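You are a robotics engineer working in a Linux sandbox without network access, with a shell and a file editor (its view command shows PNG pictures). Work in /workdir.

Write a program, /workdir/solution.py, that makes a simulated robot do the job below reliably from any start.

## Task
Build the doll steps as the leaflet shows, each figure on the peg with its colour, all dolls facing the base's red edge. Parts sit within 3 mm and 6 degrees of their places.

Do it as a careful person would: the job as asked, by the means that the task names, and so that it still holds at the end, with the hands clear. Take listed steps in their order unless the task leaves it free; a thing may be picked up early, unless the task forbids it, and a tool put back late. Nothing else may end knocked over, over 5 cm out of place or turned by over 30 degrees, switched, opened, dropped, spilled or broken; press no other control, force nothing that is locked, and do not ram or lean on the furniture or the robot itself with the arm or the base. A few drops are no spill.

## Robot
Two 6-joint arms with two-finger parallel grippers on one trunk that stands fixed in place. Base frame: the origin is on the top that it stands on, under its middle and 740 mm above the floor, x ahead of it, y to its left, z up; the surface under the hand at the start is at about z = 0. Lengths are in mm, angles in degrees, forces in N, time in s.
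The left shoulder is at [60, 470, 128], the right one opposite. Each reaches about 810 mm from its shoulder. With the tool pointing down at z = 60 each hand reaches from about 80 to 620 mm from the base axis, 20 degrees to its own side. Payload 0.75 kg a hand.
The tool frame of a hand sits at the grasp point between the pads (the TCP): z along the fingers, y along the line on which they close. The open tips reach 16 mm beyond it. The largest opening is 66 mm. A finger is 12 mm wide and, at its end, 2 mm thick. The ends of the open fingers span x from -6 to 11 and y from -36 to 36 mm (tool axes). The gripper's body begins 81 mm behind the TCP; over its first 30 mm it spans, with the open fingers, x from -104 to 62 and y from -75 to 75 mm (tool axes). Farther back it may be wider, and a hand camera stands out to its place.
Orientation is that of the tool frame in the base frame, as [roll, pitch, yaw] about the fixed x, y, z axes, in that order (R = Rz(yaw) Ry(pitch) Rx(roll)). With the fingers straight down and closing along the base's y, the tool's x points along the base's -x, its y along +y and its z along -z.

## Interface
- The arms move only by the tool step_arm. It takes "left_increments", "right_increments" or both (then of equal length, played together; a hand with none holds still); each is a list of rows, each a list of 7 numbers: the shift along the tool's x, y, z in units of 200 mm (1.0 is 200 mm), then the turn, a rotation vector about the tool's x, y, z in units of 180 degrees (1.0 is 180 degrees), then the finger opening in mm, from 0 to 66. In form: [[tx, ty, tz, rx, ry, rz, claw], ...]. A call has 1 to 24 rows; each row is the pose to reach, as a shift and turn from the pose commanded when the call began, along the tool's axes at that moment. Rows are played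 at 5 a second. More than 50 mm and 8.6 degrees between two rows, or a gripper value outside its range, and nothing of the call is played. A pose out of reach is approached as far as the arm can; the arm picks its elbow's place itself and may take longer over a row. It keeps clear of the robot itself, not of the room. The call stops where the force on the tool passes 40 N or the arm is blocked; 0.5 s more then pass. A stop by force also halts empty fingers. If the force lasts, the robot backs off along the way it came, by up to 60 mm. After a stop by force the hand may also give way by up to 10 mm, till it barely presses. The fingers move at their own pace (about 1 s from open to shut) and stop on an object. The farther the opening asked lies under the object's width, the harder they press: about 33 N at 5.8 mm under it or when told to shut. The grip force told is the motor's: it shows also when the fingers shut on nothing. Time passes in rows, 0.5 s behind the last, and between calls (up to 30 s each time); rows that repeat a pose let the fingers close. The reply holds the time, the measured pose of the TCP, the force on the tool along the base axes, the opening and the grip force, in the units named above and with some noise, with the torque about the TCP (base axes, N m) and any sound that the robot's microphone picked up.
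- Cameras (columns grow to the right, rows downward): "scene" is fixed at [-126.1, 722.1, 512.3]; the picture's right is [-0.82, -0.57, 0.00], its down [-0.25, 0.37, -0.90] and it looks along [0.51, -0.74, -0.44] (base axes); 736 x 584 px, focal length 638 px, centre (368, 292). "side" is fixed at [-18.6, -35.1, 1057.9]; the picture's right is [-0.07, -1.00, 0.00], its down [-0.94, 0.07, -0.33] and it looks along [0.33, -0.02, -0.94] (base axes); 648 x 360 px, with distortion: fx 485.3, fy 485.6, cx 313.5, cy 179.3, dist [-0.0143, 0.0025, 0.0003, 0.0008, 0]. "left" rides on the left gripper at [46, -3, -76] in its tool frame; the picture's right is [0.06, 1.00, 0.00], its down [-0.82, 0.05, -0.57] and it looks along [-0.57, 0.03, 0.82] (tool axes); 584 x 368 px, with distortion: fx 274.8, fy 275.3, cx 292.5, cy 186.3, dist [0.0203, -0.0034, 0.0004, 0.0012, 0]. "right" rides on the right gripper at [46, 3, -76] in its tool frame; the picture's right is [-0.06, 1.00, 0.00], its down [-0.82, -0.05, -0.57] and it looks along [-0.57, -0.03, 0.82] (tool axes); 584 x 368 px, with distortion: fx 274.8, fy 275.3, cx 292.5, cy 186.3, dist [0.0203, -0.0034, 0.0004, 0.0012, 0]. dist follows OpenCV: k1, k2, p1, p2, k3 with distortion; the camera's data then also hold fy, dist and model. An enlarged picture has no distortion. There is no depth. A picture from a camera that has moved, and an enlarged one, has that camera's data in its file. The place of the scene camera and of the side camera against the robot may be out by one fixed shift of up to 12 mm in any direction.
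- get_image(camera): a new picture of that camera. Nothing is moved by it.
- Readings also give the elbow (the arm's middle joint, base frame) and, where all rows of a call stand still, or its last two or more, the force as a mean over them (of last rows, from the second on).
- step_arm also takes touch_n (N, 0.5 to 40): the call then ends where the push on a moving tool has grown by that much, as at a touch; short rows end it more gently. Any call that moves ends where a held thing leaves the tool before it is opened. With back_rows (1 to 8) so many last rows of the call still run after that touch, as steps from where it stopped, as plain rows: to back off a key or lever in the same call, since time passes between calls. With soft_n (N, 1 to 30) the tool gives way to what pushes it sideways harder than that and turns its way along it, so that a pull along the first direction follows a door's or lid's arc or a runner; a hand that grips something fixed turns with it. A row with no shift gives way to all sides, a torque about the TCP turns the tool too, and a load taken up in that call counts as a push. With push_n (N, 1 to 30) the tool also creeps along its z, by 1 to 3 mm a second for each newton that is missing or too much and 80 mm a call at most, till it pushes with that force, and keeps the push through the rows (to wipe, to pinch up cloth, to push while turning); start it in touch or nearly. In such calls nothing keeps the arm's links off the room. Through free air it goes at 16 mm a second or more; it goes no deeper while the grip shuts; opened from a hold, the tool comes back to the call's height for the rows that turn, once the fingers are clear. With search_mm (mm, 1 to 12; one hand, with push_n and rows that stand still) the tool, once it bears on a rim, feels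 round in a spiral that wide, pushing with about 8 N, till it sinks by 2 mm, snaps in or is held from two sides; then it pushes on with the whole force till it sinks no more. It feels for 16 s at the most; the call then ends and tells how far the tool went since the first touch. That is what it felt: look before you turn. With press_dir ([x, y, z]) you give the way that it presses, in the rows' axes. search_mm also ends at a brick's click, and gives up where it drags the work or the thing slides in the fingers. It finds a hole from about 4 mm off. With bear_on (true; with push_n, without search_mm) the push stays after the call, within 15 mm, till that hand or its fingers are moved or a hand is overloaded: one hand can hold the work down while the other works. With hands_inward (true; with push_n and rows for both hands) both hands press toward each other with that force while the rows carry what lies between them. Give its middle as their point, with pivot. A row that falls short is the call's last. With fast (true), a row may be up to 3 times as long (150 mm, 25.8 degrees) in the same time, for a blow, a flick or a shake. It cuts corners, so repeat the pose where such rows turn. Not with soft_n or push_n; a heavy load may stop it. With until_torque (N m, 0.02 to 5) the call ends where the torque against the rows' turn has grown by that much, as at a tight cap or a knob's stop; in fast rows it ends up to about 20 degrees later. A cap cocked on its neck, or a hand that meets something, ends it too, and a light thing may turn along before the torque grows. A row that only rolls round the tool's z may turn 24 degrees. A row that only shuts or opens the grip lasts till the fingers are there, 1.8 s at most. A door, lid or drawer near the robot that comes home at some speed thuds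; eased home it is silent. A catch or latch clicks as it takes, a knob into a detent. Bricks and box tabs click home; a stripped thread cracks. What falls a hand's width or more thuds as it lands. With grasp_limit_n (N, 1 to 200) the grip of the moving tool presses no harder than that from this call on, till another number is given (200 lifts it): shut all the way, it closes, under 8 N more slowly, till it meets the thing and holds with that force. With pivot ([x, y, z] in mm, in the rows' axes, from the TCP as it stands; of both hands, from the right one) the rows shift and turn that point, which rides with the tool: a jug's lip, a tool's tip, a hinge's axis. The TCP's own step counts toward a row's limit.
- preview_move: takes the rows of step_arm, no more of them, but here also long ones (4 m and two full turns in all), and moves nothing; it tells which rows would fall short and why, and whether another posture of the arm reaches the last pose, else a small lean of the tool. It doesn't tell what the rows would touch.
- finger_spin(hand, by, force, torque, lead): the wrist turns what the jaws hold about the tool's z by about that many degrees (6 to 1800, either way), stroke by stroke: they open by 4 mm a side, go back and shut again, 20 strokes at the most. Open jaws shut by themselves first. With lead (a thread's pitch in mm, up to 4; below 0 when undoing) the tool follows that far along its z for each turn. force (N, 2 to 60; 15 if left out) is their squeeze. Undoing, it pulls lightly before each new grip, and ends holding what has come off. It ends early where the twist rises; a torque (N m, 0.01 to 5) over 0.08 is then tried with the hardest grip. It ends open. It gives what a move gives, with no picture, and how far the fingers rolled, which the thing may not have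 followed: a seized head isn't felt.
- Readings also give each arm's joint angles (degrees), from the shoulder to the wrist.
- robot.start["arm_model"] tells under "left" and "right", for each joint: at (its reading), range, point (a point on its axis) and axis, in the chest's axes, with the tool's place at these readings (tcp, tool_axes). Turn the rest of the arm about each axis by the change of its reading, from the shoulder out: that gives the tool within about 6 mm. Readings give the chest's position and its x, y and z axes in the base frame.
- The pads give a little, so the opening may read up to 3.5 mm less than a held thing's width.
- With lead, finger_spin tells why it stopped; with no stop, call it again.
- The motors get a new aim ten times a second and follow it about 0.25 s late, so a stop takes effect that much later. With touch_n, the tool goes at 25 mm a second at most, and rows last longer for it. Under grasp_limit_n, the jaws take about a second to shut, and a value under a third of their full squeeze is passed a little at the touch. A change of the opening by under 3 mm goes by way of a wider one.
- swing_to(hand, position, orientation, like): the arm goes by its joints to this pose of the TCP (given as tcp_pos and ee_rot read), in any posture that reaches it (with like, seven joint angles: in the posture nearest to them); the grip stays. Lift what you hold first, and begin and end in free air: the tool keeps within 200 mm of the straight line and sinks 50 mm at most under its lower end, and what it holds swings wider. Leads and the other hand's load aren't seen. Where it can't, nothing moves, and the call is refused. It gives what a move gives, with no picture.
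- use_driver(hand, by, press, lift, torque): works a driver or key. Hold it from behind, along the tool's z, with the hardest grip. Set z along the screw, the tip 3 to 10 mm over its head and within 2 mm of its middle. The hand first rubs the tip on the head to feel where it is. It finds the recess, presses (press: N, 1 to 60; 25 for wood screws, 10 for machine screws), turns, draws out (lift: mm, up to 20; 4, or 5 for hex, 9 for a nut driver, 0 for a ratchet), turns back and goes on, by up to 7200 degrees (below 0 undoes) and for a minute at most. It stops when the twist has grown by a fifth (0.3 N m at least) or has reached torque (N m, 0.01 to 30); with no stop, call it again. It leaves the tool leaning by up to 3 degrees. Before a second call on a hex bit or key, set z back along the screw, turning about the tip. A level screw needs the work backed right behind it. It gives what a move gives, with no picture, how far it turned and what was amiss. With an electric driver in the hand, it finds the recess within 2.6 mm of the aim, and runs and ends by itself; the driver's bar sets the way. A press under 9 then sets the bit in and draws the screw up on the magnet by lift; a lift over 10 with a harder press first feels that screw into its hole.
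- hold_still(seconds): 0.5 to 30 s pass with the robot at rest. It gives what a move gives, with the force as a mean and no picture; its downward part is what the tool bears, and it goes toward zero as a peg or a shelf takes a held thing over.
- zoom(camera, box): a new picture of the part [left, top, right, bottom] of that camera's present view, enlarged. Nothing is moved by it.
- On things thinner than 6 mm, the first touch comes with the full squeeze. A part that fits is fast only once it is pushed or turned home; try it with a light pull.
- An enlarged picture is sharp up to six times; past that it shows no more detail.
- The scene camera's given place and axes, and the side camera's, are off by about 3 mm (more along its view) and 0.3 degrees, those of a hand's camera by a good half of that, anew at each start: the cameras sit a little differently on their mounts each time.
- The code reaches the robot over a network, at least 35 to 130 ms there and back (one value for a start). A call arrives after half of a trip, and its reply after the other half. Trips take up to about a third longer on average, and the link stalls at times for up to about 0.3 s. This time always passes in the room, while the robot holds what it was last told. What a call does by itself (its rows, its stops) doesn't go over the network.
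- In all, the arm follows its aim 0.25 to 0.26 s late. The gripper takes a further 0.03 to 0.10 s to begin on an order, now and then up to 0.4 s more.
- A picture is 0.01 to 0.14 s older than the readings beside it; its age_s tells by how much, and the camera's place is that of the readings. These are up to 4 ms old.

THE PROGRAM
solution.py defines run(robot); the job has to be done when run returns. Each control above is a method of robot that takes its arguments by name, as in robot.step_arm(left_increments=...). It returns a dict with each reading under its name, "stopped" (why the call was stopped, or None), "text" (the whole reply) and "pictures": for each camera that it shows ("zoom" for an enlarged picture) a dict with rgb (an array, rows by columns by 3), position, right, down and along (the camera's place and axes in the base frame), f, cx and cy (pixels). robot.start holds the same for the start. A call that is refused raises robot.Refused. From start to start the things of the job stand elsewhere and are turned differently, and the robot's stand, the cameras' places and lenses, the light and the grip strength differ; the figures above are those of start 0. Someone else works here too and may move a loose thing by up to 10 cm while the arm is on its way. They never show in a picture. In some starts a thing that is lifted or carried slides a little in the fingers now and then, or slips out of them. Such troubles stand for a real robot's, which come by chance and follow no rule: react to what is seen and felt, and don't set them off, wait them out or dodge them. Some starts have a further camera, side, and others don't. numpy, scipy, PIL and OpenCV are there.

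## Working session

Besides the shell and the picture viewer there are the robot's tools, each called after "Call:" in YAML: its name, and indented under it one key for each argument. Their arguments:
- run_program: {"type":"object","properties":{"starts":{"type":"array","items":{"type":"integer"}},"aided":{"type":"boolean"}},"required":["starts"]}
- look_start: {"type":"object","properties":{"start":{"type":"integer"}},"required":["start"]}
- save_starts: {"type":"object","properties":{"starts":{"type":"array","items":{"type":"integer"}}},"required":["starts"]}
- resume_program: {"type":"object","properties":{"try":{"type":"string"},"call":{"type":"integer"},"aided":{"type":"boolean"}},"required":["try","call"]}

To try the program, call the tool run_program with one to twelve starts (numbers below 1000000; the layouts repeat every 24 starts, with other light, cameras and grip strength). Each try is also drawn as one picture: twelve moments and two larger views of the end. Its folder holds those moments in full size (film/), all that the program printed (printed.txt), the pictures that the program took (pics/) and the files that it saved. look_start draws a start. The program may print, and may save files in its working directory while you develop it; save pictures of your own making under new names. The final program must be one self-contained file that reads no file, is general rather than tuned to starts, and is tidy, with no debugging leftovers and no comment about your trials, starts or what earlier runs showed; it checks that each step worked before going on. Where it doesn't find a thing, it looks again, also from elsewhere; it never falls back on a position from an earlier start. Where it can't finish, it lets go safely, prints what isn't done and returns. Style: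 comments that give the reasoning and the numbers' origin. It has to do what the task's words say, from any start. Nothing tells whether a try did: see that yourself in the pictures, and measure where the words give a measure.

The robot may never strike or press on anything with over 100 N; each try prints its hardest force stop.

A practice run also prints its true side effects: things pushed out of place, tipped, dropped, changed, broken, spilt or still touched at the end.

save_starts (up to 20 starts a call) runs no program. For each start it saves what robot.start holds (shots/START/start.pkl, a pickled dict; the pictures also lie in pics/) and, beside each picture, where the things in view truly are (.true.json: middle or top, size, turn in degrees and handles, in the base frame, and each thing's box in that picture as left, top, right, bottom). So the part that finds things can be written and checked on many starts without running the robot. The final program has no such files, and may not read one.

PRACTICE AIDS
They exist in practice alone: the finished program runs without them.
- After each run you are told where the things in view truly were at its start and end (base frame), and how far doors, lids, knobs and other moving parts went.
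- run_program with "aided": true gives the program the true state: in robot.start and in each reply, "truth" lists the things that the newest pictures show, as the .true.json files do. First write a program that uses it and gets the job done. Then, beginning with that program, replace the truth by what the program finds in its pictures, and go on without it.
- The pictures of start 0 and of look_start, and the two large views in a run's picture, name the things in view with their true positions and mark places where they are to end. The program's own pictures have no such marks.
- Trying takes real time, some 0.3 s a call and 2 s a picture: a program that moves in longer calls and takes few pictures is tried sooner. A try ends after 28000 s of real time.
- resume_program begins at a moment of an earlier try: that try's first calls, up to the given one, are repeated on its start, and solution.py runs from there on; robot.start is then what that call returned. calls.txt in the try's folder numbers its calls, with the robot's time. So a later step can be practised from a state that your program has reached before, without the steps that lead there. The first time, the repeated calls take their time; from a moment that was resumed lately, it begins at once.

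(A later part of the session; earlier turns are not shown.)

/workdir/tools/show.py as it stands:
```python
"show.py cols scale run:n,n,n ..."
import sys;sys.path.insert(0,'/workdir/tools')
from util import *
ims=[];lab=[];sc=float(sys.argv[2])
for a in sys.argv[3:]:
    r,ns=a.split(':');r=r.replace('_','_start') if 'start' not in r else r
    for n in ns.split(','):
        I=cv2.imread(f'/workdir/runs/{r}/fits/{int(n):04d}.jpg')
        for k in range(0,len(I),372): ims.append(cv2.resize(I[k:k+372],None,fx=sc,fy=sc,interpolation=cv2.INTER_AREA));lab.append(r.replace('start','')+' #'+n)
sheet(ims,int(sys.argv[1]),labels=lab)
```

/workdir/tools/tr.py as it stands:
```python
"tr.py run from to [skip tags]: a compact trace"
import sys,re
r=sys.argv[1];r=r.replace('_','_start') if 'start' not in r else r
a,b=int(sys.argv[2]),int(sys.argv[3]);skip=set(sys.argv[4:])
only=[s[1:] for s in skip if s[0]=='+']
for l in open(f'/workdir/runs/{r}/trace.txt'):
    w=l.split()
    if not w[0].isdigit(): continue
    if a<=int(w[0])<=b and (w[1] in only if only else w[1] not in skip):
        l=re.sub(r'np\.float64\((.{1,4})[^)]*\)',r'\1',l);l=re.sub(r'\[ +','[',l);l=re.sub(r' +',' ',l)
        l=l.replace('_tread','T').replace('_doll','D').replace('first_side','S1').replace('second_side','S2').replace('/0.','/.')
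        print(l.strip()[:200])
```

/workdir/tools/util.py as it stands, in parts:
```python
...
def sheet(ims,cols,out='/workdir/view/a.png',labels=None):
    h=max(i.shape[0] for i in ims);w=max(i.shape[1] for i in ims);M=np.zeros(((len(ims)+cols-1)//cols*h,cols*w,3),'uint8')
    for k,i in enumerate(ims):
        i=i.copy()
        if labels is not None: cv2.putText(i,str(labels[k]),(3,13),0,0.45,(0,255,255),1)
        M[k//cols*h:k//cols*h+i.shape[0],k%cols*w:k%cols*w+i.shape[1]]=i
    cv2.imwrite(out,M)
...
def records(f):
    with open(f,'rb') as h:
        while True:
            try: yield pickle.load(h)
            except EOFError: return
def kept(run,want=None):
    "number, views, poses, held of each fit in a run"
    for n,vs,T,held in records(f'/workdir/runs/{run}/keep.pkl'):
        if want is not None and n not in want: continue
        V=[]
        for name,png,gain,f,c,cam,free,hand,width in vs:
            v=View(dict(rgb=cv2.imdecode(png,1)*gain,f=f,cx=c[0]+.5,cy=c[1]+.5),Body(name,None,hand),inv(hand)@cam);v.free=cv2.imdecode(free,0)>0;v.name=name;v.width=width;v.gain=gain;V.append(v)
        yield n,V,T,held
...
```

Call:
run_program:
  starts: [48,52,53,64,66,71,58,49,54,57]

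```text
start 48: the program ran to its end; ended at 1277 s after 878 calls; force stops 0; side effects: none; picture: runs/019_start48/film.png
truly, at the start (base frame, mm): grooved base middle [342.0, 3.0, 28.0], turned -91.0 degrees; stepped side middle [433.0, -183.0, 78.0], turned -91.0 degrees; stepped side middle [432.0, -238.0, 78.0], turned -91.0 degrees; green tread middle [411.0, 298.0, 35.0], turned -91.0 degrees; yellow doll middle [185.0, 59.0, 30.0], turned 30.0 degrees; blue doll middle [248.0, -283.0, 48.0], turned -171.0 degrees; pink doll middle [464.0, -418.0, 48.0], turned -118.0 degrees; white doll middle [148.0, -77.0, 30.0], turned 142.0 degrees; yellow tread middle [243.0, 299.0, 35.0], turned -91.0 degrees; purple doll middle [318.0, -422.0, 48.0], turned -26.0 degrees; green doll middle [157.0, -197.0, 12.0], turned 64.0 degrees; orange doll middle [509.0, 26.0, 48.0], turned -141.0 degrees; red tread middle [327.0, 298.0, 35.0], turned -91.0 degrees; red doll middle [187.0, -462.0, 35.0], turned -176.0 degrees; toy water pot middle [124.0, -231.0, 13.0], turned -96.0 degrees; black doll middle [130.0, -149.0, 35.0], turned 120.0 degrees
truly, at the end (base frame, mm): grooved base middle [323.0, -6.0, 28.0], turned -30.0 degrees; stepped side middle [226.0, 50.0, 89.0], turned -29.0 degrees; stepped side middle [421.0, -61.0, 89.0], turned -30.0 degrees; green tread middle [297.0, -52.0, 73.0], turned -30.0 degrees; yellow doll middle [221.0, -15.0, 103.0], turned -30.0 degrees; blue doll middle [270.0, -43.0, 103.0], turned -30.0 degrees; pink doll middle [319.0, -71.0, 103.0], turned -30.0 degrees; white doll middle [367.0, -98.0, 103.0], turned -30.0 degrees; yellow tread middle [324.0, -5.0, 109.0], turned -30.0 degrees; purple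 doll middle [263.0, 22.0, 139.0], turned -30.0 degrees; green doll middle [321.0, -11.0, 139.0], turned -29.0 degrees; orange doll middle [379.0, -43.0, 139.0], turned -31.0 degrees; red tread middle [351.0, 42.0, 145.0], turned -30.0 degrees; red doll middle [291.0, 69.0, 180.0], turned -30.0 degrees; toy water pot middle [348.0, 37.0, 175.0], turned -98.0 degrees; black doll middle [405.0, 4.0, 180.0], turned -30.0 degrees
Trying again, as the pot is not where it was.
Trying again, as the pot is not where it was.
Trying again, as the pot is not where it was.
The doll steps are built.
cpu 197 s, real 2571 s

start 52: the program ran to its end; ended at 2041 s after 1502 calls; force stops 0; side effects: none; picture: runs/019_start52/film.png
truly, at the start (base frame, mm): grooved base middle [329.0, 48.0, 28.0], turned -90.0 degrees; stepped side middle [421.0, -137.0, 78.0], turned -90.0 degrees; stepped side middle [421.0, -192.0, 78.0], turned -90.0 degrees; green tread middle [395.0, 343.0, 35.0], turned -90.0 degrees; yellow doll middle [147.0, -8.0, 30.0], turned -164.0 degrees; blue doll middle [492.0, -94.0, 48.0], turned 75.0 degrees; pink doll middle [539.0, -253.0, 30.0], turned 34.0 degrees; white doll middle [133.0, 35.0, 12.0], turned -107.0 degrees; yellow tread middle [227.0, 343.0, 35.0], turned -90.0 degrees; purple doll middle [169.0, -99.0, 30.0], turned -85.0 degrees; green doll middle [382.0, -323.0, 48.0], turned 146.0 degrees; orange doll middle [127.0, 111.0, 12.0], turned -89.0 degrees; red tread middle [311.0, 343.0, 35.0], turned -90.0 degrees; red doll middle [477.0, 32.0, 53.0], turned -104.0 degrees; toy water pot middle [145.0, -257.0, 30.0], turned -15.0 degrees; black doll middle [210.0, -411.0, 35.0], turned -12.0 degrees
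truly, at the end (base frame, mm): grooved base middle [317.0, 41.0, 28.0], turned -32.0 degrees; stepped side middle [223.0, 102.0, 89.0], turned -33.0 degrees; stepped side middle [412.0, -18.0, 89.0], turned -32.0 degrees; green tread middle [289.0, -3.0, 73.0], turned -32.0 degrees; yellow doll middle [215.0, 37.0, 103.0], turned -32.0 degrees; blue doll middle [262.0, 7.0, 103.0], turned -33.0 degrees; pink doll middle [309.0, -23.0, 103.0], turned -33.0 degrees; white doll middle [357.0, -53.0, 103.0], turned -33.0 degrees; yellow tread middle [318.0, 42.0, 109.0], turned -32.0 degrees; purple doll middle [259.0, 72.0, 139.0], turned -31.0 degrees; green doll middle [315.0, 37.0, 139.0], turned -32.0 degrees; orange doll middle [371.0, 2.0, 139.0], turned -33.0 degrees; red tread middle [347.0, 88.0, 145.0], turned -32.0 degrees; red doll middle [288.0, 117.0, 179.0], turned -33.0 degrees; toy water pot middle [344.0, 83.0, 175.0], turned -115.0 degrees; black doll middle [400.0, 47.0, 180.0], turned -33.0 degrees
Trying again, as the second side does not go in.
Trying again, as the blue doll is not where it was.
The doll steps are built.
cpu 351 s, real 4032 s

start 53: the program ran to its end; ended at 1078 s after 896 calls; force stops 0; side effects: none; picture: runs/019_start53/film.png
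truly, at the start (base frame, mm): grooved base middle [205.0, -23.0, 28.0], turned 175.0 degrees; stepped side middle [421.0, -187.0, 78.0], turned -90.0 degrees; stepped side middle [421.0, -242.0, 78.0], turned -90.0 degrees; green tread middle [395.0, 293.0, 35.0], turned -90.0 degrees; yellow doll middle [139.0, -359.0, 30.0], turned 106.0 degrees; blue doll middle [227.0, -471.0, 30.0], turned -23.0 degrees; pink doll middle [324.0, -474.0, 30.0], turned 125.0 degrees; white doll middle [507.0, -292.0, 48.0], turned -63.0 degrees; yellow tread middle [227.0, 293.0, 35.0], turned -90.0 degrees; purple doll middle [538.0, -90.0, 30.0], turned 92.0 degrees; green doll middle [156.0, -178.0, 30.0], turned -171.0 degrees; orange doll middle [129.0, -291.0, 30.0], turned 96.0 degrees; red tread middle [311.0, 293.0, 35.0], turned -90.0 degrees; red doll middle [493.0, -346.0, 53.0], turned 126.0 degrees; toy water pot middle [423.0, -305.0, 48.0], turned -90.0 degrees; black doll middle [403.0, -417.0, 53.0], turned -83.0 degrees
truly, at the end (base frame, mm): grooved base middle [315.0, 1.0, 28.0], turned -31.0 degrees; stepped side middle [219.0, 60.0, 89.0], turned -31.0 degrees; stepped side middle [411.0, -57.0, 89.0], turned -31.0 degrees; green tread middle [287.0, -44.0, 73.0], turned -31.0 degrees; yellow doll middle [213.0, -5.0, 103.0], turned -33.0 degrees; blue doll middle [260.0, -34.0, 103.0], turned -32.0 degrees; pink doll middle [308.0, -63.0, 103.0], turned -32.0 degrees; white doll middle [356.0, -93.0, 103.0], turned -32.0 degrees; yellow tread middle [315.0, 2.0, 109.0], turned -31.0 degrees; purple doll middle [255.0, 32.0, 139.0], turned -32.0 degrees; green doll middle [312.0, -3.0, 139.0], turned -33.0 degrees; orange doll middle [368.0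, -37.0, 139.0], turned -32.0 degrees; red tread middle [343.0, 48.0, 145.0], turned -31.0 degrees; red doll middle [284.0, 78.0, 179.0], turned -31.0 degrees; toy water pot middle [340.0, 43.0, 175.0], turned -55.0 degrees; black doll middle [396.0, 9.0, 180.0], turned -32.0 degrees
The left arm goes on from its readings: it found no way there; nothing moved
Trying again, as the left arm fell short of its aim.
The left arm goes on from its readings: it found no way there; nothing moved
Trying again, as the yellow doll is not where it was.
The doll steps are built.
cpu 161 s, real 2290 s

start 64: the program ran to its end; ended at 1265 s after 928 calls; force stops 0; side effects: none; picture: runs/019_start64/film.png
truly, at the start (base frame, mm): grooved base middle [342.0, -19.0, 28.0], turned -92.0 degrees; stepped side middle [429.0, -206.0, 78.0], turned -92.0 degrees; stepped side middle [428.0, -261.0, 78.0], turned -92.0 degrees; green tread middle [416.0, 274.0, 35.0], turned -92.0 degrees; yellow doll middle [162.0, -168.0, 30.0], turned -4.0 degrees; blue doll middle [366.0, -301.0, 48.0], turned -136.0 degrees; pink doll middle [560.0, -331.0, 12.0], turned -58.0 degrees; white doll middle [482.0, -77.0, 48.0], turned 156.0 degrees; yellow tread middle [248.0, 279.0, 35.0], turned -92.0 degrees; purple doll middle [228.0, -177.0, 48.0], turned 105.0 degrees; green doll middle [131.0, -330.0, 30.0], turned -38.0 degrees; orange doll middle [166.0, 64.0, 30.0], turned 174.0 degrees; red tread middle [332.0, 277.0, 35.0], turned -92.0 degrees; red doll middle [226.0, -257.0, 53.0], turned -160.0 degrees; toy water pot middle [168.0, -355.0, 13.0], turned 147.0 degrees; black doll middle [306.0, -430.0, 53.0], turned -8.0 degrees
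truly, at the end (base frame, mm): grooved base middle [325.0, -4.0, 28.0], turned -32.0 degrees; stepped side middle [231.0, 56.0, 89.0], turned -32.0 degrees; stepped side middle [421.0, -63.0, 89.0], turned -32.0 degrees; green tread middle [298.0, -49.0, 73.0], turned -32.0 degrees; yellow doll middle [223.0, -10.0, 103.0], turned -32.0 degrees; blue doll middle [271.0, -39.0, 103.0], turned -32.0 degrees; pink doll middle [318.0, -69.0, 103.0], turned -32.0 degrees; white doll middle [366.0, -99.0, 103.0], turned -32.0 degrees; yellow tread middle [326.0, -3.0, 109.0], turned -32.0 degrees; purple doll middle [267.0, 27.0, 139.0], turned -32.0 degrees; green doll middle [323.0, -8.0, 139.0], turned -32.0 degrees; orange doll middle [379.0, -43.0, 139.0], turned -33.0 degrees; red tread middle [355.0, 42.0, 145.0], turned -32.0 degrees; red doll middle [296.0, 73.0, 180.0], turned -32.0 degrees; toy water pot middle [352.0, 38.0, 175.0], turned 134.0 degrees; black doll middle [408.0, 2.0, 180.0], turned -32.0 degrees
The doll steps are built.
cpu 189 s, real 2534 s

start 66: the program ran to its end; ended at 1088 s after 825 calls; force stops 0; side effects: none; picture: runs/019_start66/film.png
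truly, at the start (base frame, mm): grooved base middle [320.0, -11.0, 28.0], turned 180.0 degrees; stepped side middle [438.0, -207.0, 78.0], turned -90.0 degrees; stepped side middle [438.0, -262.0, 78.0], turned -90.0 degrees; green tread middle [414.0, 273.0, 35.0], turned -90.0 degrees; yellow doll middle [216.0, -468.0, 12.0], turned -100.0 degrees; blue doll middle [298.0, -180.0, 48.0], turned 1.0 degrees; pink doll middle [230.0, -266.0, 48.0], turned 13.0 degrees; white doll middle [254.0, -326.0, 48.0], turned -125.0 degrees; yellow tread middle [246.0, 274.0, 35.0], turned -90.0 degrees; purple doll middle [249.0, -206.0, 48.0], turned 20.0 degrees; green doll middle [151.0, -167.0, 30.0], turned 165.0 degrees; orange doll middle [283.0, -520.0, 30.0], turned -130.0 degrees; red tread middle [330.0, 274.0, 35.0], turned -90.0 degrees; red doll middle [314.0, -254.0, 53.0], turned 140.0 degrees; toy water pot middle [363.0, -158.0, 48.0], turned 21.0 degrees; black doll middle [324.0, -311.0, 53.0], turned 4.0 degrees
truly, at the end (base frame, mm): grooved base middle [337.0, -12.0, 28.0], turned -30.0 degrees; stepped side middle [240.0, 44.0, 89.0], turned -30.0 degrees; stepped side middle [435.0, -67.0, 89.0], turned -30.0 degrees; green tread middle [311.0, -57.0, 73.0], turned -30.0 degrees; yellow doll middle [235.0, -21.0, 103.0], turned -30.0 degrees; blue doll middle [283.0, -49.0, 103.0], turned -29.0 degrees; pink doll middle [332.0, -76.0, 103.0], turned -29.0 degrees; white doll middle [381.0, -104.0, 103.0], turned -30.0 degrees; yellow tread middle [338.0, -11.0, 109.0], turned -30.0 degrees; purple doll middle [278.0, 17.0, 139.0], turned -30.0 degrees; green doll middle [335.0, -16.0, 139.0], turned -30.0 degrees; orange doll middle [393.0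, -49.0, 139.0], turned -29.0 degrees; red tread middle [364.0, 36.0, 145.0], turned -30.0 degrees; red doll middle [304.0, 64.0, 179.0], turned -30.0 degrees; toy water pot middle [361.0, 31.0, 175.0], turned 78.0 degrees; black doll middle [419.0, -2.0, 180.0], turned -30.0 degrees
Trying again, as the yellow doll is not where it was.
The doll steps are built.
cpu 175 s, real 2281 s

start 71: the program ran to its end; ended at 1125 s after 829 calls; force stops 0; side effects: none; picture: runs/019_start71/film.png
truly, at the start (base frame, mm): grooved base middle [255.0, 33.0, 28.0], turned -164.0 degrees; stepped side middle [426.0, -180.0, 78.0], turned -89.0 degrees; stepped side middle [427.0, -235.0, 78.0], turned -89.0 degrees; green tread middle [392.0, 299.0, 35.0], turned -89.0 degrees; yellow doll middle [180.0, -360.0, 30.0], turned 104.0 degrees; blue doll middle [222.0, -308.0, 48.0], turned 62.0 degrees; pink doll middle [131.0, -134.0, 30.0], turned -151.0 degrees; white doll middle [575.0, -271.0, 12.0], turned -103.0 degrees; yellow tread middle [224.0, 296.0, 35.0], turned -89.0 degrees; purple doll middle [530.0, -90.0, 30.0], turned 114.0 degrees; green doll middle [225.0, -466.0, 30.0], turned 17.0 degrees; orange doll middle [283.0, -147.0, 48.0], turned 78.0 degrees; red tread middle [308.0, 298.0, 35.0], turned -89.0 degrees; red doll middle [462.0, -36.0, 53.0], turned 8.0 degrees; toy water pot middle [443.0, -371.0, 48.0], turned -159.0 degrees; black doll middle [389.0, -282.0, 53.0], turned 53.0 degrees
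truly, at the end (base frame, mm): grooved base middle [317.0, -2.0, 28.0], turned -30.0 degrees; stepped side middle [220.0, 54.0, 89.0], turned -30.0 degrees; stepped side middle [414.0, -58.0, 89.0], turned -30.0 degrees; green tread middle [290.0, -48.0, 73.0], turned -30.0 degrees; yellow doll middle [214.0, -12.0, 103.0], turned -30.0 degrees; pink doll middle [312.0, -67.0, 103.0], turned -29.0 degrees; white doll middle [360.0, -95.0, 103.0], turned -31.0 degrees; yellow tread middle [317.0, -1.0, 109.0], turned -30.0 degrees; purple doll middle [257.0, 26.0, 139.0], turned -30.0 degrees; green doll middle [315.0, -6.0, 139.0], turned -31.0 degrees; orange doll middle [372.0, -39.0, 139.0], turned -32.0 degrees; red tread middle [344.0, 44.0, 145.0], turned -30.0 degrees; red doll middle [285.0, 72.0, 180.0], turned -31.0 degrees; toy water pot middle [341.0, 39.0, 175.0], turned 87.0 degrees; black doll middle [399.0, 6.0, 180.0], turned -30.0 degrees; orange arch middle [353.0, 58.0, 192.0], turned -30.0 degrees
Trying again, as the right arm fell short of its aim.
The doll steps are built.
cpu 169 s, real 2232 s

start 58: the program ran to its end; ended at 1466 s after 1084 calls; force stops 0; side effects: none; picture: runs/019_start58/film.png
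truly, at the start (base frame, mm): grooved base middle [341.0, 49.0, 28.0], turned 6.0 degrees; stepped side middle [419.0, -145.0, 78.0], turned -89.0 degrees; stepped side middle [420.0, -200.0, 78.0], turned -89.0 degrees; green tread middle [385.0, 335.0, 35.0], turned -89.0 degrees; yellow doll middle [439.0, -322.0, 48.0], turned -140.0 degrees; blue doll middle [279.0, -89.0, 48.0], turned -76.0 degrees; pink doll middle [236.0, -462.0, 30.0], turned -159.0 degrees; white doll middle [140.0, 49.0, 30.0], turned -105.0 degrees; yellow tread middle [217.0, 332.0, 35.0], turned -89.0 degrees; purple doll middle [342.0, -106.0, 48.0], turned 149.0 degrees; green doll middle [405.0, -89.0, 48.0], turned -96.0 degrees; orange doll middle [562.0, -31.0, 12.0], turned -107.0 degrees; red tread middle [301.0, 333.0, 35.0], turned -89.0 degrees; red doll middle [551.0, -260.0, 35.0], turned -75.0 degrees; toy water pot middle [380.0, -387.0, 48.0], turned -117.0 degrees; black doll middle [334.0, -287.0, 53.0], turned -74.0 degrees
truly, at the end (base frame, mm): grooved base middle [309.0, 27.0, 28.0], turned -29.0 degrees; stepped side middle [212.0, 82.0, 89.0], turned -29.0 degrees; stepped side middle [407.0, -28.0, 89.0], turned -29.0 degrees; green tread middle [283.0, -19.0, 73.0], turned -29.0 degrees; yellow doll middle [207.0, 17.0, 103.0], turned -29.0 degrees; blue doll middle [256.0, -11.0, 103.0], turned -29.0 degrees; pink doll middle [305.0, -38.0, 103.0], turned -29.0 degrees; white doll middle [353.0, -65.0, 103.0], turned -30.0 degrees; yellow tread middle [310.0, 27.0, 109.0], turned -29.0 degrees; purple doll middle [250.0, 55.0, 139.0], turned -29.0 degrees; green doll middle [307.0, 22.0, 139.0], turned -30.0 degrees; orange doll middle [365.0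, -10.0, 139.0], turned -30.0 degrees; red tread middle [336.0, 74.0, 145.0], turned -29.0 degrees; red doll middle [275.0, 100.0, 180.0], turned -30.0 degrees; toy water pot middle [333.0, 69.0, 175.0], turned 3.0 degrees; black doll middle [391.0, 36.0, 180.0], turned -29.0 degrees
Trying again, as the first side does not show as it should.
While putting it aside: the first side does not show as it should.
Trying again, as the right arm stopped in row 3 (right hand): the held thing left the tool; the commanded pose is now the measured one.
Trying again, as the second side does not show as it should.
While putting it aside: the second side does not show as it should.
Trying again, as the pot is not where it was.
Trying again, as the right arm fell short of its aim.
Trying again, as the right arm fell short of its aim.
Trying again, as the right arm fell short of its aim.
The doll steps are built.
cpu 225 s, real 2980 s

start 49: the program ran to its end; ended at 1230 s after 963 calls; force stops 0; side effects: none; picture: runs/019_start49/film.png
truly, at the start (base frame, mm): grooved base middle [335.0, -14.0, 28.0], turned -88.0 degrees; stepped side middle [432.0, -197.0, 78.0], turned -88.0 degrees; stepped side middle [433.0, -252.0, 78.0], turned -88.0 degrees; green tread middle [392.0, 282.0, 35.0], turned -88.0 degrees; yellow doll middle [458.0, 79.0, 48.0], turned -3.0 degrees; blue doll middle [339.0, -310.0, 48.0], turned 48.0 degrees; pink doll middle [344.0, -383.0, 48.0], turned -107.0 degrees; white doll middle [210.0, -72.0, 48.0], turned -55.0 degrees; yellow tread middle [224.0, 278.0, 35.0], turned -88.0 degrees; purple doll middle [147.0, -289.0, 30.0], turned -14.0 degrees; green doll middle [251.0, -526.0, 30.0], turned -127.0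 degrees; orange doll middle [146.0, -168.0, 12.0], turned 97.0 degrees; red tread middle [308.0, 280.0, 35.0], turned -88.0 degrees; red doll middle [486.0, -133.0, 53.0], turned 145.0 degrees; toy water pot middle [214.0, -467.0, 30.0], turned 15.0 degrees; black doll middle [305.0, -212.0, 53.0], turned -144.0 degrees
truly, at the end (base frame, mm): grooved base middle [324.0, -5.0, 28.0], turned -31.0 degrees; stepped side middle [228.0, 53.0, 89.0], turned -31.0 degrees; stepped side middle [420.0, -63.0, 89.0], turned -31.0 degrees; green tread middle [296.0, -51.0, 73.0], turned -31.0 degrees; yellow doll middle [222.0, -12.0, 103.0], turned -32.0 degrees; pink doll middle [318.0, -70.0, 103.0], turned -31.0 degrees; white doll middle [366.0, -99.0, 103.0], turned -32.0 degrees; yellow tread middle [324.0, -4.0, 109.0], turned -31.0 degrees; purple doll middle [265.0, 25.0, 139.0], turned -31.0 degrees; green doll middle [321.0, -9.0, 139.0], turned -31.0 degrees; orange doll middle [378.0, -44.0, 139.0], turned -32.0 degrees; red tread middle [351.0, 41.0, 145.0], turned -31.0 degrees; red doll middle [292.0, 70.0, 179.0], turned -32.0 degrees; toy water pot middle [348.0, 36.0, 175.0], turned 136.0 degrees; black doll middle [404.0, 2.0, 180.0], turned -32.0 degrees; orange arch middle [360.0, 55.0, 192.0], turned -31.0 degrees
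Trying again, as the pot is not where it was.
Trying again, as the pot is not where it was.
Trying again, as the pot is not where it was.
The doll steps are built.
cpu 206 s, real 2533 s

start 54: the program ran to its end; ended at 364 s after 214 calls; force stops 0; side effects: none; picture: runs/019_start54/film.png
truly, at the start (base frame, mm): grooved base middle [280.0, -5.0, 28.0], turned 88.0 degrees; stepped side middle [421.0, -187.0, 78.0], turned -90.0 degrees; stepped side middle [421.0, -242.0, 78.0], turned -90.0 degrees; green tread middle [395.0, 293.0, 35.0], turned -90.0 degrees; yellow doll middle [130.0, 2.0, 30.0], turned 180.0 degrees; blue doll middle [425.0, -354.0, 48.0], turned 75.0 degrees; pink doll middle [246.0, -257.0, 48.0], turned -146.0 degrees; white doll middle [268.0, -448.0, 30.0], turned 151.0 degrees; yellow tread middle [227.0, 293.0, 35.0], turned -90.0 degrees; purple doll middle [131.0, -99.0, 30.0], turned 17.0 degrees; green doll middle [219.0, -333.0, 48.0], turned 93.0 degrees; orange doll middle [265.0, -385.0, 48.0], turned -171.0 degrees; red tread middle [311.0, 293.0, 35.0], turned -90.0 degrees; red doll middle [544.0, -117.0, 35.0], turned -123.0 degrees; toy water pot middle [158.0, -219.0, 30.0], turned -172.0 degrees; black doll middle [547.0, -172.0, 35.0], turned 159.0 degrees
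truly, at the end (base frame, mm): grooved base middle [280.0, -5.0, 28.0], turned 88.0 degrees; stepped side middle [420.0, -187.0, 78.0], turned -90.0 degrees; stepped side middle [421.0, -242.0, 78.0], turned -90.0 degrees; green tread middle [395.0, 293.0, 35.0], turned -90.0 degrees; yellow doll middle [233.0, -160.0, 48.0], turned -26.0 degrees; blue doll middle [425.0, -354.0, 48.0], turned 75.0 degrees; pink doll middle [246.0, -257.0, 48.0], turned -146.0 degrees; white doll middle [268.0, -448.0, 30.0], turned 151.0 degrees; yellow tread middle [227.0, 293.0, 35.0], turned -90.0 degrees; purple doll middle [383.0, -524.0, 30.0], turned -100.0 degrees; green doll middle [219.0, -333.0, 48.0], turned 93.0 degrees; orange doll middle [265.0, -385.0, 48.0], turned -171.0 degrees; red tread middle [311.0, 293.0, 35.0], turned -90.0 degrees; red doll middle [445.0, -459.0, 35.0], turned -88.0 degrees; toy water pot middle [158.0, -219.0, 30.0], turned -172.0 degrees; black doll middle [338.0, -326.0, 53.0], turned -59.0 degrees
Trying again, as the yellow doll is not where it was.
Trying again, as the base is not to be seen.
Trying again, as the base is not to be seen.
Not in place: first side, second side, green tread, yellow tread, red tread, arch, black doll, pot, red doll, orange doll, green doll, purple doll, white doll, pink doll, blue doll, yellow doll.
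cpu 66 s, real 704 s

start 57: the program ran to its end; ended at 1105 s after 826 calls; force stops 0; side effects: none; picture: runs/019_start57/film.png
truly, at the start (base frame, mm): grooved base middle [415.0, -1.0, 28.0], turned -103.0 degrees; stepped side middle [421.0, -187.0, 78.0], turned -90.0 degrees; stepped side middle [421.0, -242.0, 78.0], turned -90.0 degrees; green tread middle [395.0, 293.0, 35.0], turned -90.0 degrees; yellow doll middle [142.0, -125.0, 12.0], turned 129.0 degrees; blue doll middle [338.0, -412.0, 48.0], turned -117.0 degrees; pink doll middle [198.0, -476.0, 30.0], turned 36.0 degrees; white doll middle [259.0, -479.0, 30.0], turned -133.0 degrees; yellow tread middle [227.0, 293.0, 35.0], turned -90.0 degrees; purple doll middle [153.0, -305.0, 30.0], turned -14.0 degrees; green doll middle [244.0, -415.0, 48.0], turned -78.0 degrees; orange doll middle [237.0, 114.0, 48.0], turned -155.0 degrees; red tread middle [311.0, 293.0, 35.0], turned -90.0 degrees; red doll middle [468.0, -341.0, 53.0], turned -178.0 degrees; toy water pot middle [202.0, -243.0, 48.0], turned 52.0 degrees; black doll middle [218.0, 43.0, 53.0], turned 76.0 degrees
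truly, at the end (base frame, mm): grooved base middle [320.0, 1.0, 28.0], turned -32.0 degrees; stepped side middle [224.0, 61.0, 89.0], turned -32.0 degrees; stepped side middle [415.0, -57.0, 89.0], turned -32.0 degrees; green tread middle [291.0, -43.0, 73.0], turned -32.0 degrees; yellow doll middle [217.0, -4.0, 103.0], turned -32.0 degrees; blue doll middle [264.0, -33.0, 103.0], turned -32.0 degrees; pink doll middle [312.0, -63.0, 103.0], turned -32.0 degrees; white doll middle [360.0, -93.0, 103.0], turned -31.0 degrees; yellow tread middle [321.0, 2.0, 109.0], turned -32.0 degrees; purple doll middle [261.0, 32.0, 139.0], turned -32.0 degrees; green doll middle [317.0, -3.0, 139.0], turned -31.0 degrees; orange doll middle [374.0, -38.0, 139.0], turned -33.0 degrees; red tread middle [348.0, 47.0, 145.0], turned -32.0 degrees; red doll middle [289.0, 77.0, 179.0], turned -32.0 degrees; toy water pot middle [345.0, 42.0, 175.0], turned 52.0 degrees; black doll middle [401.0, 8.0, 180.0], turned -32.0 degrees
The doll steps are built.
cpu 169 s, real 2221 s
```

View /workdir/runs/019_start71/film.png

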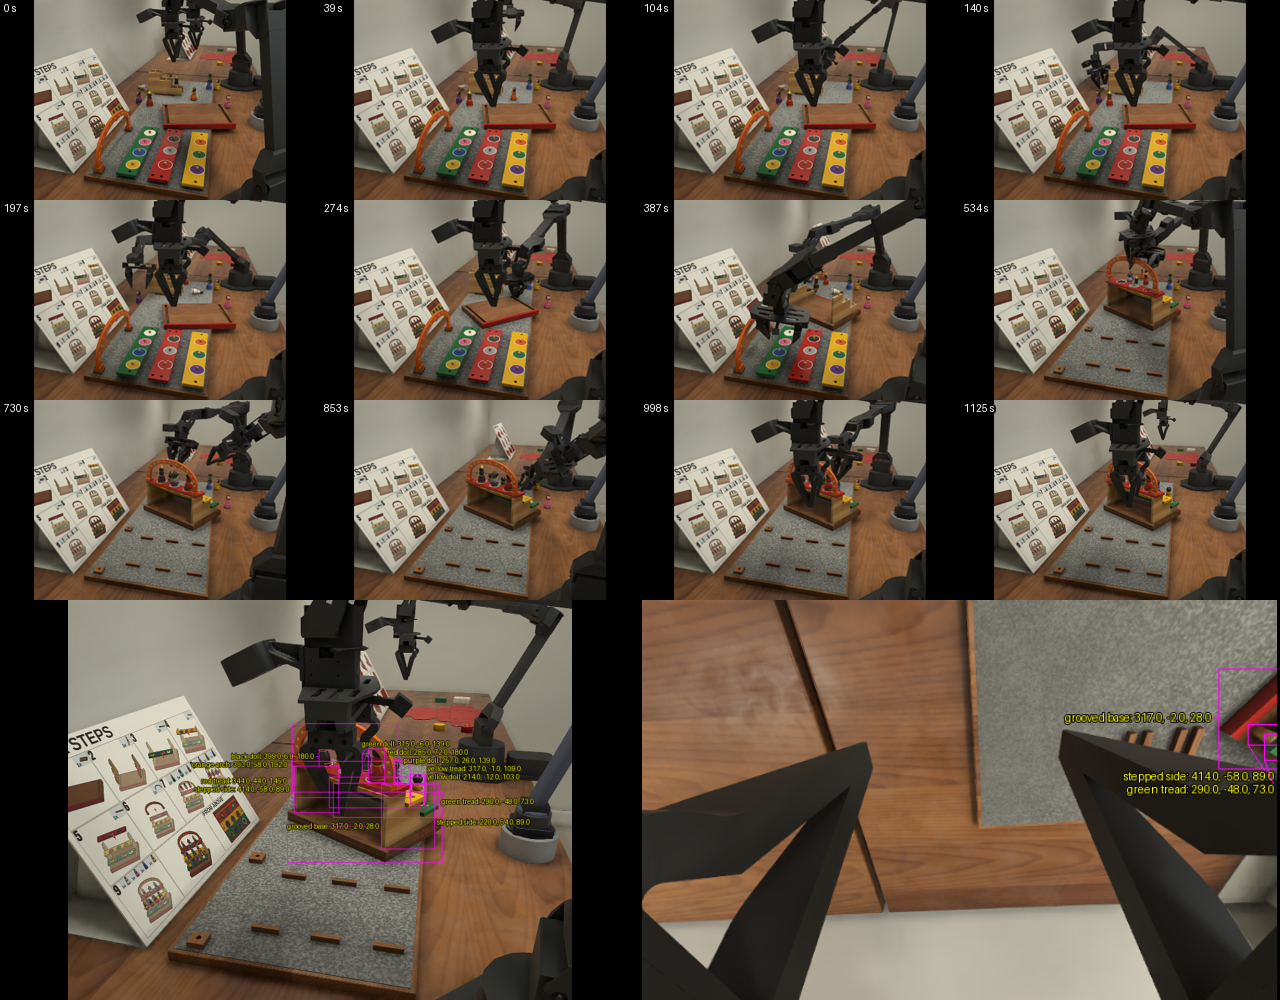

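```bash
cd /workdir; ls runs/019_start71 runs/019_start71/film; python3 tools/tr.py 019_54 0 800 SHORT settle line | cut -c1-170 | head -90
```

```text
runs/019_start71:
calls.txt
film
film.png
fits
keep.pkl
pics
plays.pkl
printed.txt
solution.py
trace.txt

runs/019_start71/film:
00_0s.png
01_39s.png
02_104s.png
03_140s.png
04_197s.png
05_274s.png
06_387s.png
07_534s.png
08_730s.png
09_853s.png
10_998s.png
11_1125s.png
65 camera left [0.76 0.99 -0.75] 0.25
66 camera right [3.19 -1.68 0.1 ] 0.27
76 fit #1 r 0.79 tray:243/.74 S1:108/.84 S2:77/.78 greenT:71/.87 redT:24/1.00 arch:91/.81
78 fit #2 l 0.26 tray:213/.15 S1:45/.02 S2:22/.00 greenT:67/.00 arch:115/.78
79 fit #3 l 0.12 tray:215/.17 greenT:38/.03 yellowT:64/.19 redT:99/.02
81 fit #4 l 0.18 tray:270/.05 greenT:112/.00 yellowT:111/.03 redT:50/.22 arch:106/.87
82 fit #5 r 0.76 tray:212/.79
83 fit #6 l 0.17 tray:253/.04 S1:49/.02 S2:11/.00 greenT:109/.00 yellowT:18/.00 redT:38/.24 arch:104/.77
85 fit #7 l 0.11 tray:249/.02 greenT:19/.00 yellowT:55/.05 redT:89/.07 arch:67/.55
86 fit #8 r 0.69 tray:331/.63 S1:59/.95 S2:65/.89
87 fit #9 r 0.74 tray:375/.71 S1:76/.89 S2:67/.87
88 fit #10 r 0.91 tray:279/.93 S1:57/.95 S2:69/.94
88 fit #11 r 0.84 tray:291/.82 S1:65/.94 S2:65/.95
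89 fit #12 r 0.77 tray:235/.79 S1:32/.91 S2:33/.79
90 fit #13 l 0.24 tray:219/.11 S1:45/.00 S2:17/.00 greenT:70/.00 arch:111/.80
92 fit #14 l 0.14 tray:217/.15 greenT:39/.00 yellowT:66/.36 redT:101/.05
93 fit #15 l 0.18 tray:270/.05 greenT:112/.00 yellowT:110/.04 redT:50/.22 arch:104/.87
95 fit #16 l 0.17 tray:253/.05 S1:49/.04 S2:11/.00 greenT:109/.00 yellowT:18/.00 redT:38/.24 arch:101/.78
97 fit #17 l 0.13 tray:292/.04 greenT:16/.00 yellowT:46/.28 redT:86/.09 arch:66/.53
99 fit #18 l 0.18 tray:270/.05 greenT:112/.00 yellowT:110/.04 redT:50/.22 arch:104/.87
100 fit #19 l 0.24 tray:219/.11 S1:45/.00 S2:17/.00 greenT:70/.00 arch:111/.80
102 fit #20 l 0.17 tray:253/.05 S1:49/.04 S2:11/.00 greenT:109/.00 yellowT:18/.00 redT:38/.24 arch:101/.78
104 fit #21 l 0.13 tray:292/.04 greenT:16/.00 yellowT:46/.28 redT:86/.09 arch:66/.53
106 fit #22 l 0.14 tray:217/.15 greenT:39/.00 yellowT:66/.36 redT:101/.05
107 fit #23 r 0.80 tray:244/.75 S1:109/.85 S2:77/.79 greenT:71/.89 redT:25/1.00 arch:91/.81
108 fit #24 r 0.70 tray:332/.64 S1:59/.95 S2:65/.89
109 fit #25 r 0.73 tray:376/.69 S1:77/.88 S2:69/.88
110 fit #26 r 0.91 tray:278/.93 S1:58/.97 S2:68/.94
110 fit #27 r 0.84 tray:291/.82 S1:65/.94 S2:65/.95
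111 fit #28 r 0.78 tray:235/.79 S1:33/.91 S2:33/.79
111 fit #29 r 0.78 tray:199/.82
118 leaflet [129. 157. 159. 178. 173. 172. 176. 170. 152. 114. 106. 159. 133. 130. 41. 46.]
120 fit #30 l 0.39 S1:487/.74 S2:406/.81 greenT:442/.14 yellowT:257/.01 redT:305/.11 arch:451/.29
126 found base [165.59 -635.42 10. ] 0.00 0.71 1.09
127 guess [169.34 -636.84 10. ] [0. 0. 1.] 489 0.08
128 guess [278.26 -643.05 10. ] [0. 0. 1.] 267 0.04
128 guess [559.61 -647.9 10. ] [0. 0. 1.] 646 0.04
129 guess [639.07 -639.84 10. ] [0. 0. 1.] 301 0.08
130 guess [625.46 -625.43 10. ] [0. 0. 1.] 462 0.02
131 guess [179.56 -572.1 160. ] [0. 0. 1.] 590 0.15
132 guess [652.79 -628.06 10. ] [0. 0. 1.] 540 0.04
133 guess [682.05 -584.6 10. ] [0. 0. 1.] 678 0.02
133 guess [85.64 -610.85 180. ] [0. 0. 1.] 93 0.04
134 guess [543.68 -560.93 10. ] [0. 0. 1.] 782 0.04
134 guess [104.19 -545.51 180. ] [0. 0. 1.] 283 0.06
135 guess [44.43 -438.72 180. ] [0. 0. 1.] 190 0.05
170 found pot [159.73 -219.05 30. ] 0.00 2.21 1.73
170 found orange doll [264.48 -386.5 47.9 ] 0.00 2.13 1.23
170 found white doll [263.57 -448.32 29.9 ] 0.00 2.12 0.92
170 found pink doll [242.75 -255.44 47.9 ] 0.00 1.99 1.29
170 found blue doll [421.39 -353.57 47.9 ] 0.00 1.95 1.31
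170 found green doll [217.49 -333.32 47.9 ] 0.00 1.73 1.45
170 found purple doll [130.06 -99.9 29.9 ] 0.00 1.23 0.76
170 found red doll [545.33 -115.83 34.5 ] 0.00 1.18 1.43
170 found yellow doll [129.43 3.06 29.9 ] 0.00 0.78 0.69
170 found black doll [443.78 -203.32 33.3 ] 98.00 0.61 0.81
171 face right 105 [15, 140, 1.0]
204 fit #31 r 0.77 tray:98/.64 yellowT:49/.94 purpleD:66/.95
206 fit #32 r 0.67 tray:84/.43 purpleD:112/.92
206 facing purple doll 116.02 6.35 0.34
207 take purple doll right [0. 0. 50. -113.44 113.44 25.15] 0.00
212 fit #33 r 0.56 tray:70/.37 purpleD:49/.94
218 fit #34 r 0.82 tray:48/.77 purpleD:63/.98
218 at grasp [0.42 0.9 0.99 -0.06 0.24 0.25]
221 width 19.40
227 fit #35 r 0.70 tray:52/.62 purpleD:58/.90
229 fit #36 r 0.62 tray:76/.45 purpleD:95/.82
229 facing purple doll -2.78 8.66 0.38
229 aside purple doll [385. -520. 0.] -98.75 1.00
243 fit #37 r 0.76 tray:57/.70 purpleD:57/.95
254 fit #38 r 0.79 tray:53/.81 purpleD:48/.94
255 face right 0 [30, 230, 0.75]
262 fit #39 r 0.83 tray:238/.80 S1:106/.92 S2:123/.87
262 face right 120 [0, 290, 0.75]
270 fit #40 r 0.81 tray:202/.73 S1:100/.97 S2:52/.94 greenT:58/.86 yellowT:53/.85 redT:61/.75
270 found black doll [547.02 -169.91 34.5 ] 0.00 0.77 0.37
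271 face right -180 [0, 180, 1.0]
277 fit #41 r 0.80 tray:440/.76 S1:71/.92 S2:63/.98 blackD:37/.97
279 fit #42 r 0.92 tray:193/.98 S1:12/.92 blackD:128/.88
279 facing black doll -172.18 7.02 0.04
279 take black doll right [-5.03 5.03 54.62 161.3 -66.81 16.95] 4.45
281 detour right 22 3
294 fit #43 r 0.88 tray:177/.89 S1:91/.95 blackD:48/.92
301 fit #44 r 0.81 tray:114/.82 S1:25/.96 blackD:56/.91
304 at grasp [0.49 0.58 0.19 -0.09 0.16 -0.2 ]
307 width 16.90
314 fit #45 r 0.86 tray:168/.86 S1:55/.96 blackD:35/.94
315 fit #46 r 0.82 tray:93/.78 S1:63/.98 blackD:51/.84
315 facing black doll 22.70 20.85 0.09
315 aside black doll [340. -325. 18.] -62.62 1.00
```

```bash
cd /workdir; python3 tools/show.py 2 1 019_54:1,2,3,4,6,7; cd tools; python3 - <<'E'
from util import *
for n,V,T,h in kept('019_start54',{1,2}): print(V[0].gain)
E
```

```text
[1.18 1.18 1.28]
[1.12 1.11 1.33]
```

View /workdir/view/a.png

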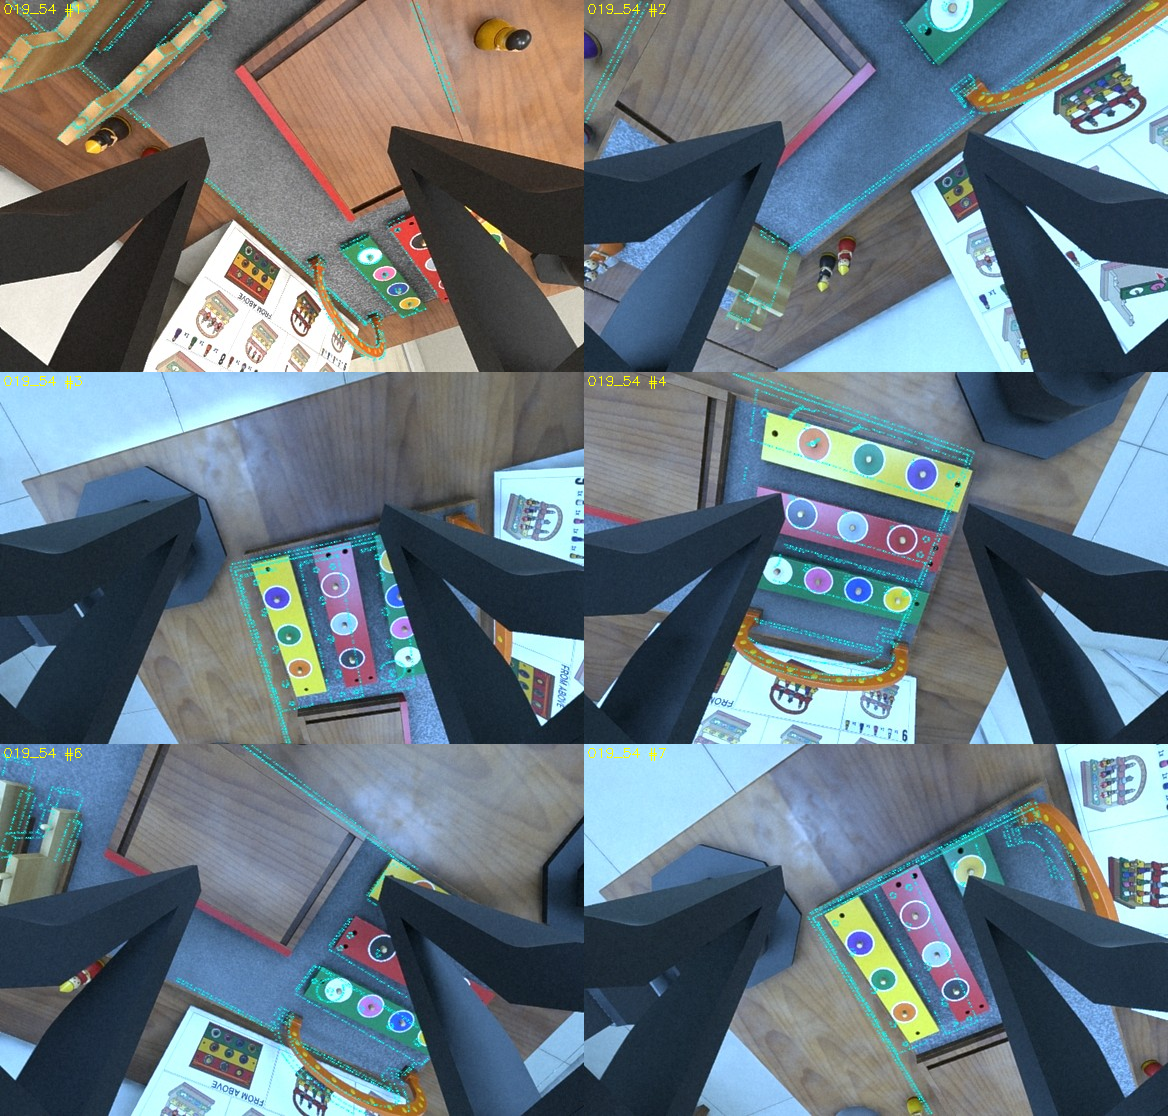

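```bash
cd /workdir/tools; ls ../runs | tr '\n' ' '; cat > wb1.py <<'E'
from util import *
import itertools
D={}
for r in sorted(os.listdir('../runs')):
    if not os.path.exists(f'../runs/{r}/keep.pkl'): continue
    try: rec=list(itertools.islice(records(f'../runs/{r}/keep.pkl'),12))
    except Exception as e: continue
    if len(rec)<12 or len(rec[0][1][0])!=9: continue
    for nm in('left','right'):
        vs=[x[1][0] for x in rec if x[1][0][0]==nm]
        if len(vs)<3: continue
        rgb=np.vstack([cv2.blur(cv2.imdecode(v[1],1).astype('f4'),(5,5))[::3,::3][cv2.imdecode(v[6],0)[::3,::3]>0] for v in vs])
        D[r.split('start')[1]+nm[0]]=(rgb,vs[0][2])
pickle.dump(D,open('/tmp/wb.pkl','wb'));print(len(D))
ims=[];lab=[]
for k,(rgb,g) in D.items():
    rgb=rgb[np.all((rgb>25)&(rgb<235),1)];t=np.log(rgb[:,::2]/rgb[:,1:2])
    H=np.histogram2d(t[:,1],t[:,0],64,[[-.8,.8],[-.8,.8]])[0]
    I=cv2.resize(cv2.applyColorMap(np.uint8(255*np.sqrt(H/H.max())),cv2.COLORMAP_INFERNO),(128,128),interpolation=0)
    m=np.log(g[1]/g[::2]);cv2.circle(I,tuple(int((x+.8)*80) for x in m),6,(0,255,0),1);cv2.drawMarker(I,(64,64),(255,255,255),0,4);ims.append(I);lab.append(k)
sheet(ims,10,labels=lab)
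E
python3 wb1.py
```

```text
003_start5 004_start18 005_start0 006_start14 006_start15 007_start4 007_start7 008_start7 009_start14 009_start7 010_start11 010_start16 010_start2 010_start20 010_start22 011_start24 011_start26 011_start29 011_start31 011_start32 011_start37 011_start38 011_start45 012_start22 012_start38 013_start0 013_start2 013_start4 014_start14 014_start22 014_start38 014_start46 015_start0 015_start14 015_start18 015_start5 016_start5 017_start0 018_start1 018_start10 018_start12 018_start13 018_start17 018_start21 018_start3 018_start8 019_start48 019_start49 019_start52 019_start53 019_start54 019_start57 019_start58 019_start64 019_start66 019_start71 48
```

View /workdir/view/a.png

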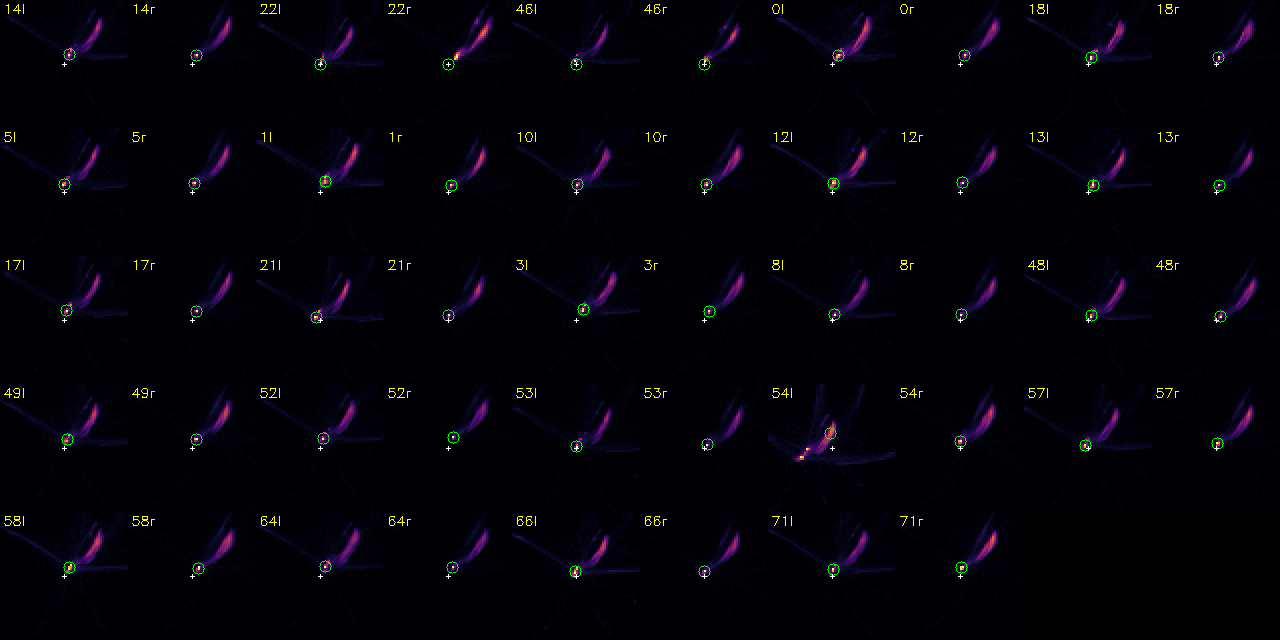

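```bash
cd /workdir/tools; ls ../runs/019_start54/pics | head -30; cat > wb2.py <<'E'
from util import *
ims=[];lab=[]
for n,vs,T,h in records('../runs/019_start54/keep.pkl'):
    for v in vs:
        if v[0]=='left' and (n<8 or n>30):
            I=cv2.imdecode(v[1],1);ims.append(cv2.resize(I[...,::-1],None,fx=.5,fy=.5,interpolation=cv2.INTER_AREA));lab.append(n)
for f in ('000_left','000_right','000_scene'):
    p=f'../runs/019_start54/pics/{f}.png'
    if os.path.exists(p): ims.append(cv2.resize(cv2.imread(p),(292,186),interpolation=cv2.INTER_AREA));lab.append(f)
print(len(ims));sheet(ims[:24],4,labels=lab)
E
python3 wb2.py
```

```text
000_left.json
000_left.png
000_right.json
000_right.png
000_scene.json
000_scene.png
000_side.json
000_side.png
006_zoom.json
006_zoom.png
008_zoom.json
008_zoom.png
011_zoom.json
011_zoom.png
015_zoom.json
015_zoom.png
017_zoom.json
017_zoom.png
021_zoom.json
021_zoom.png
024_zoom.json
024_zoom.png
026_zoom.json
026_zoom.png
028_zoom.json
028_zoom.png
031_zoom.json
031_zoom.png
033_zoom.json
033_zoom.png
18
```

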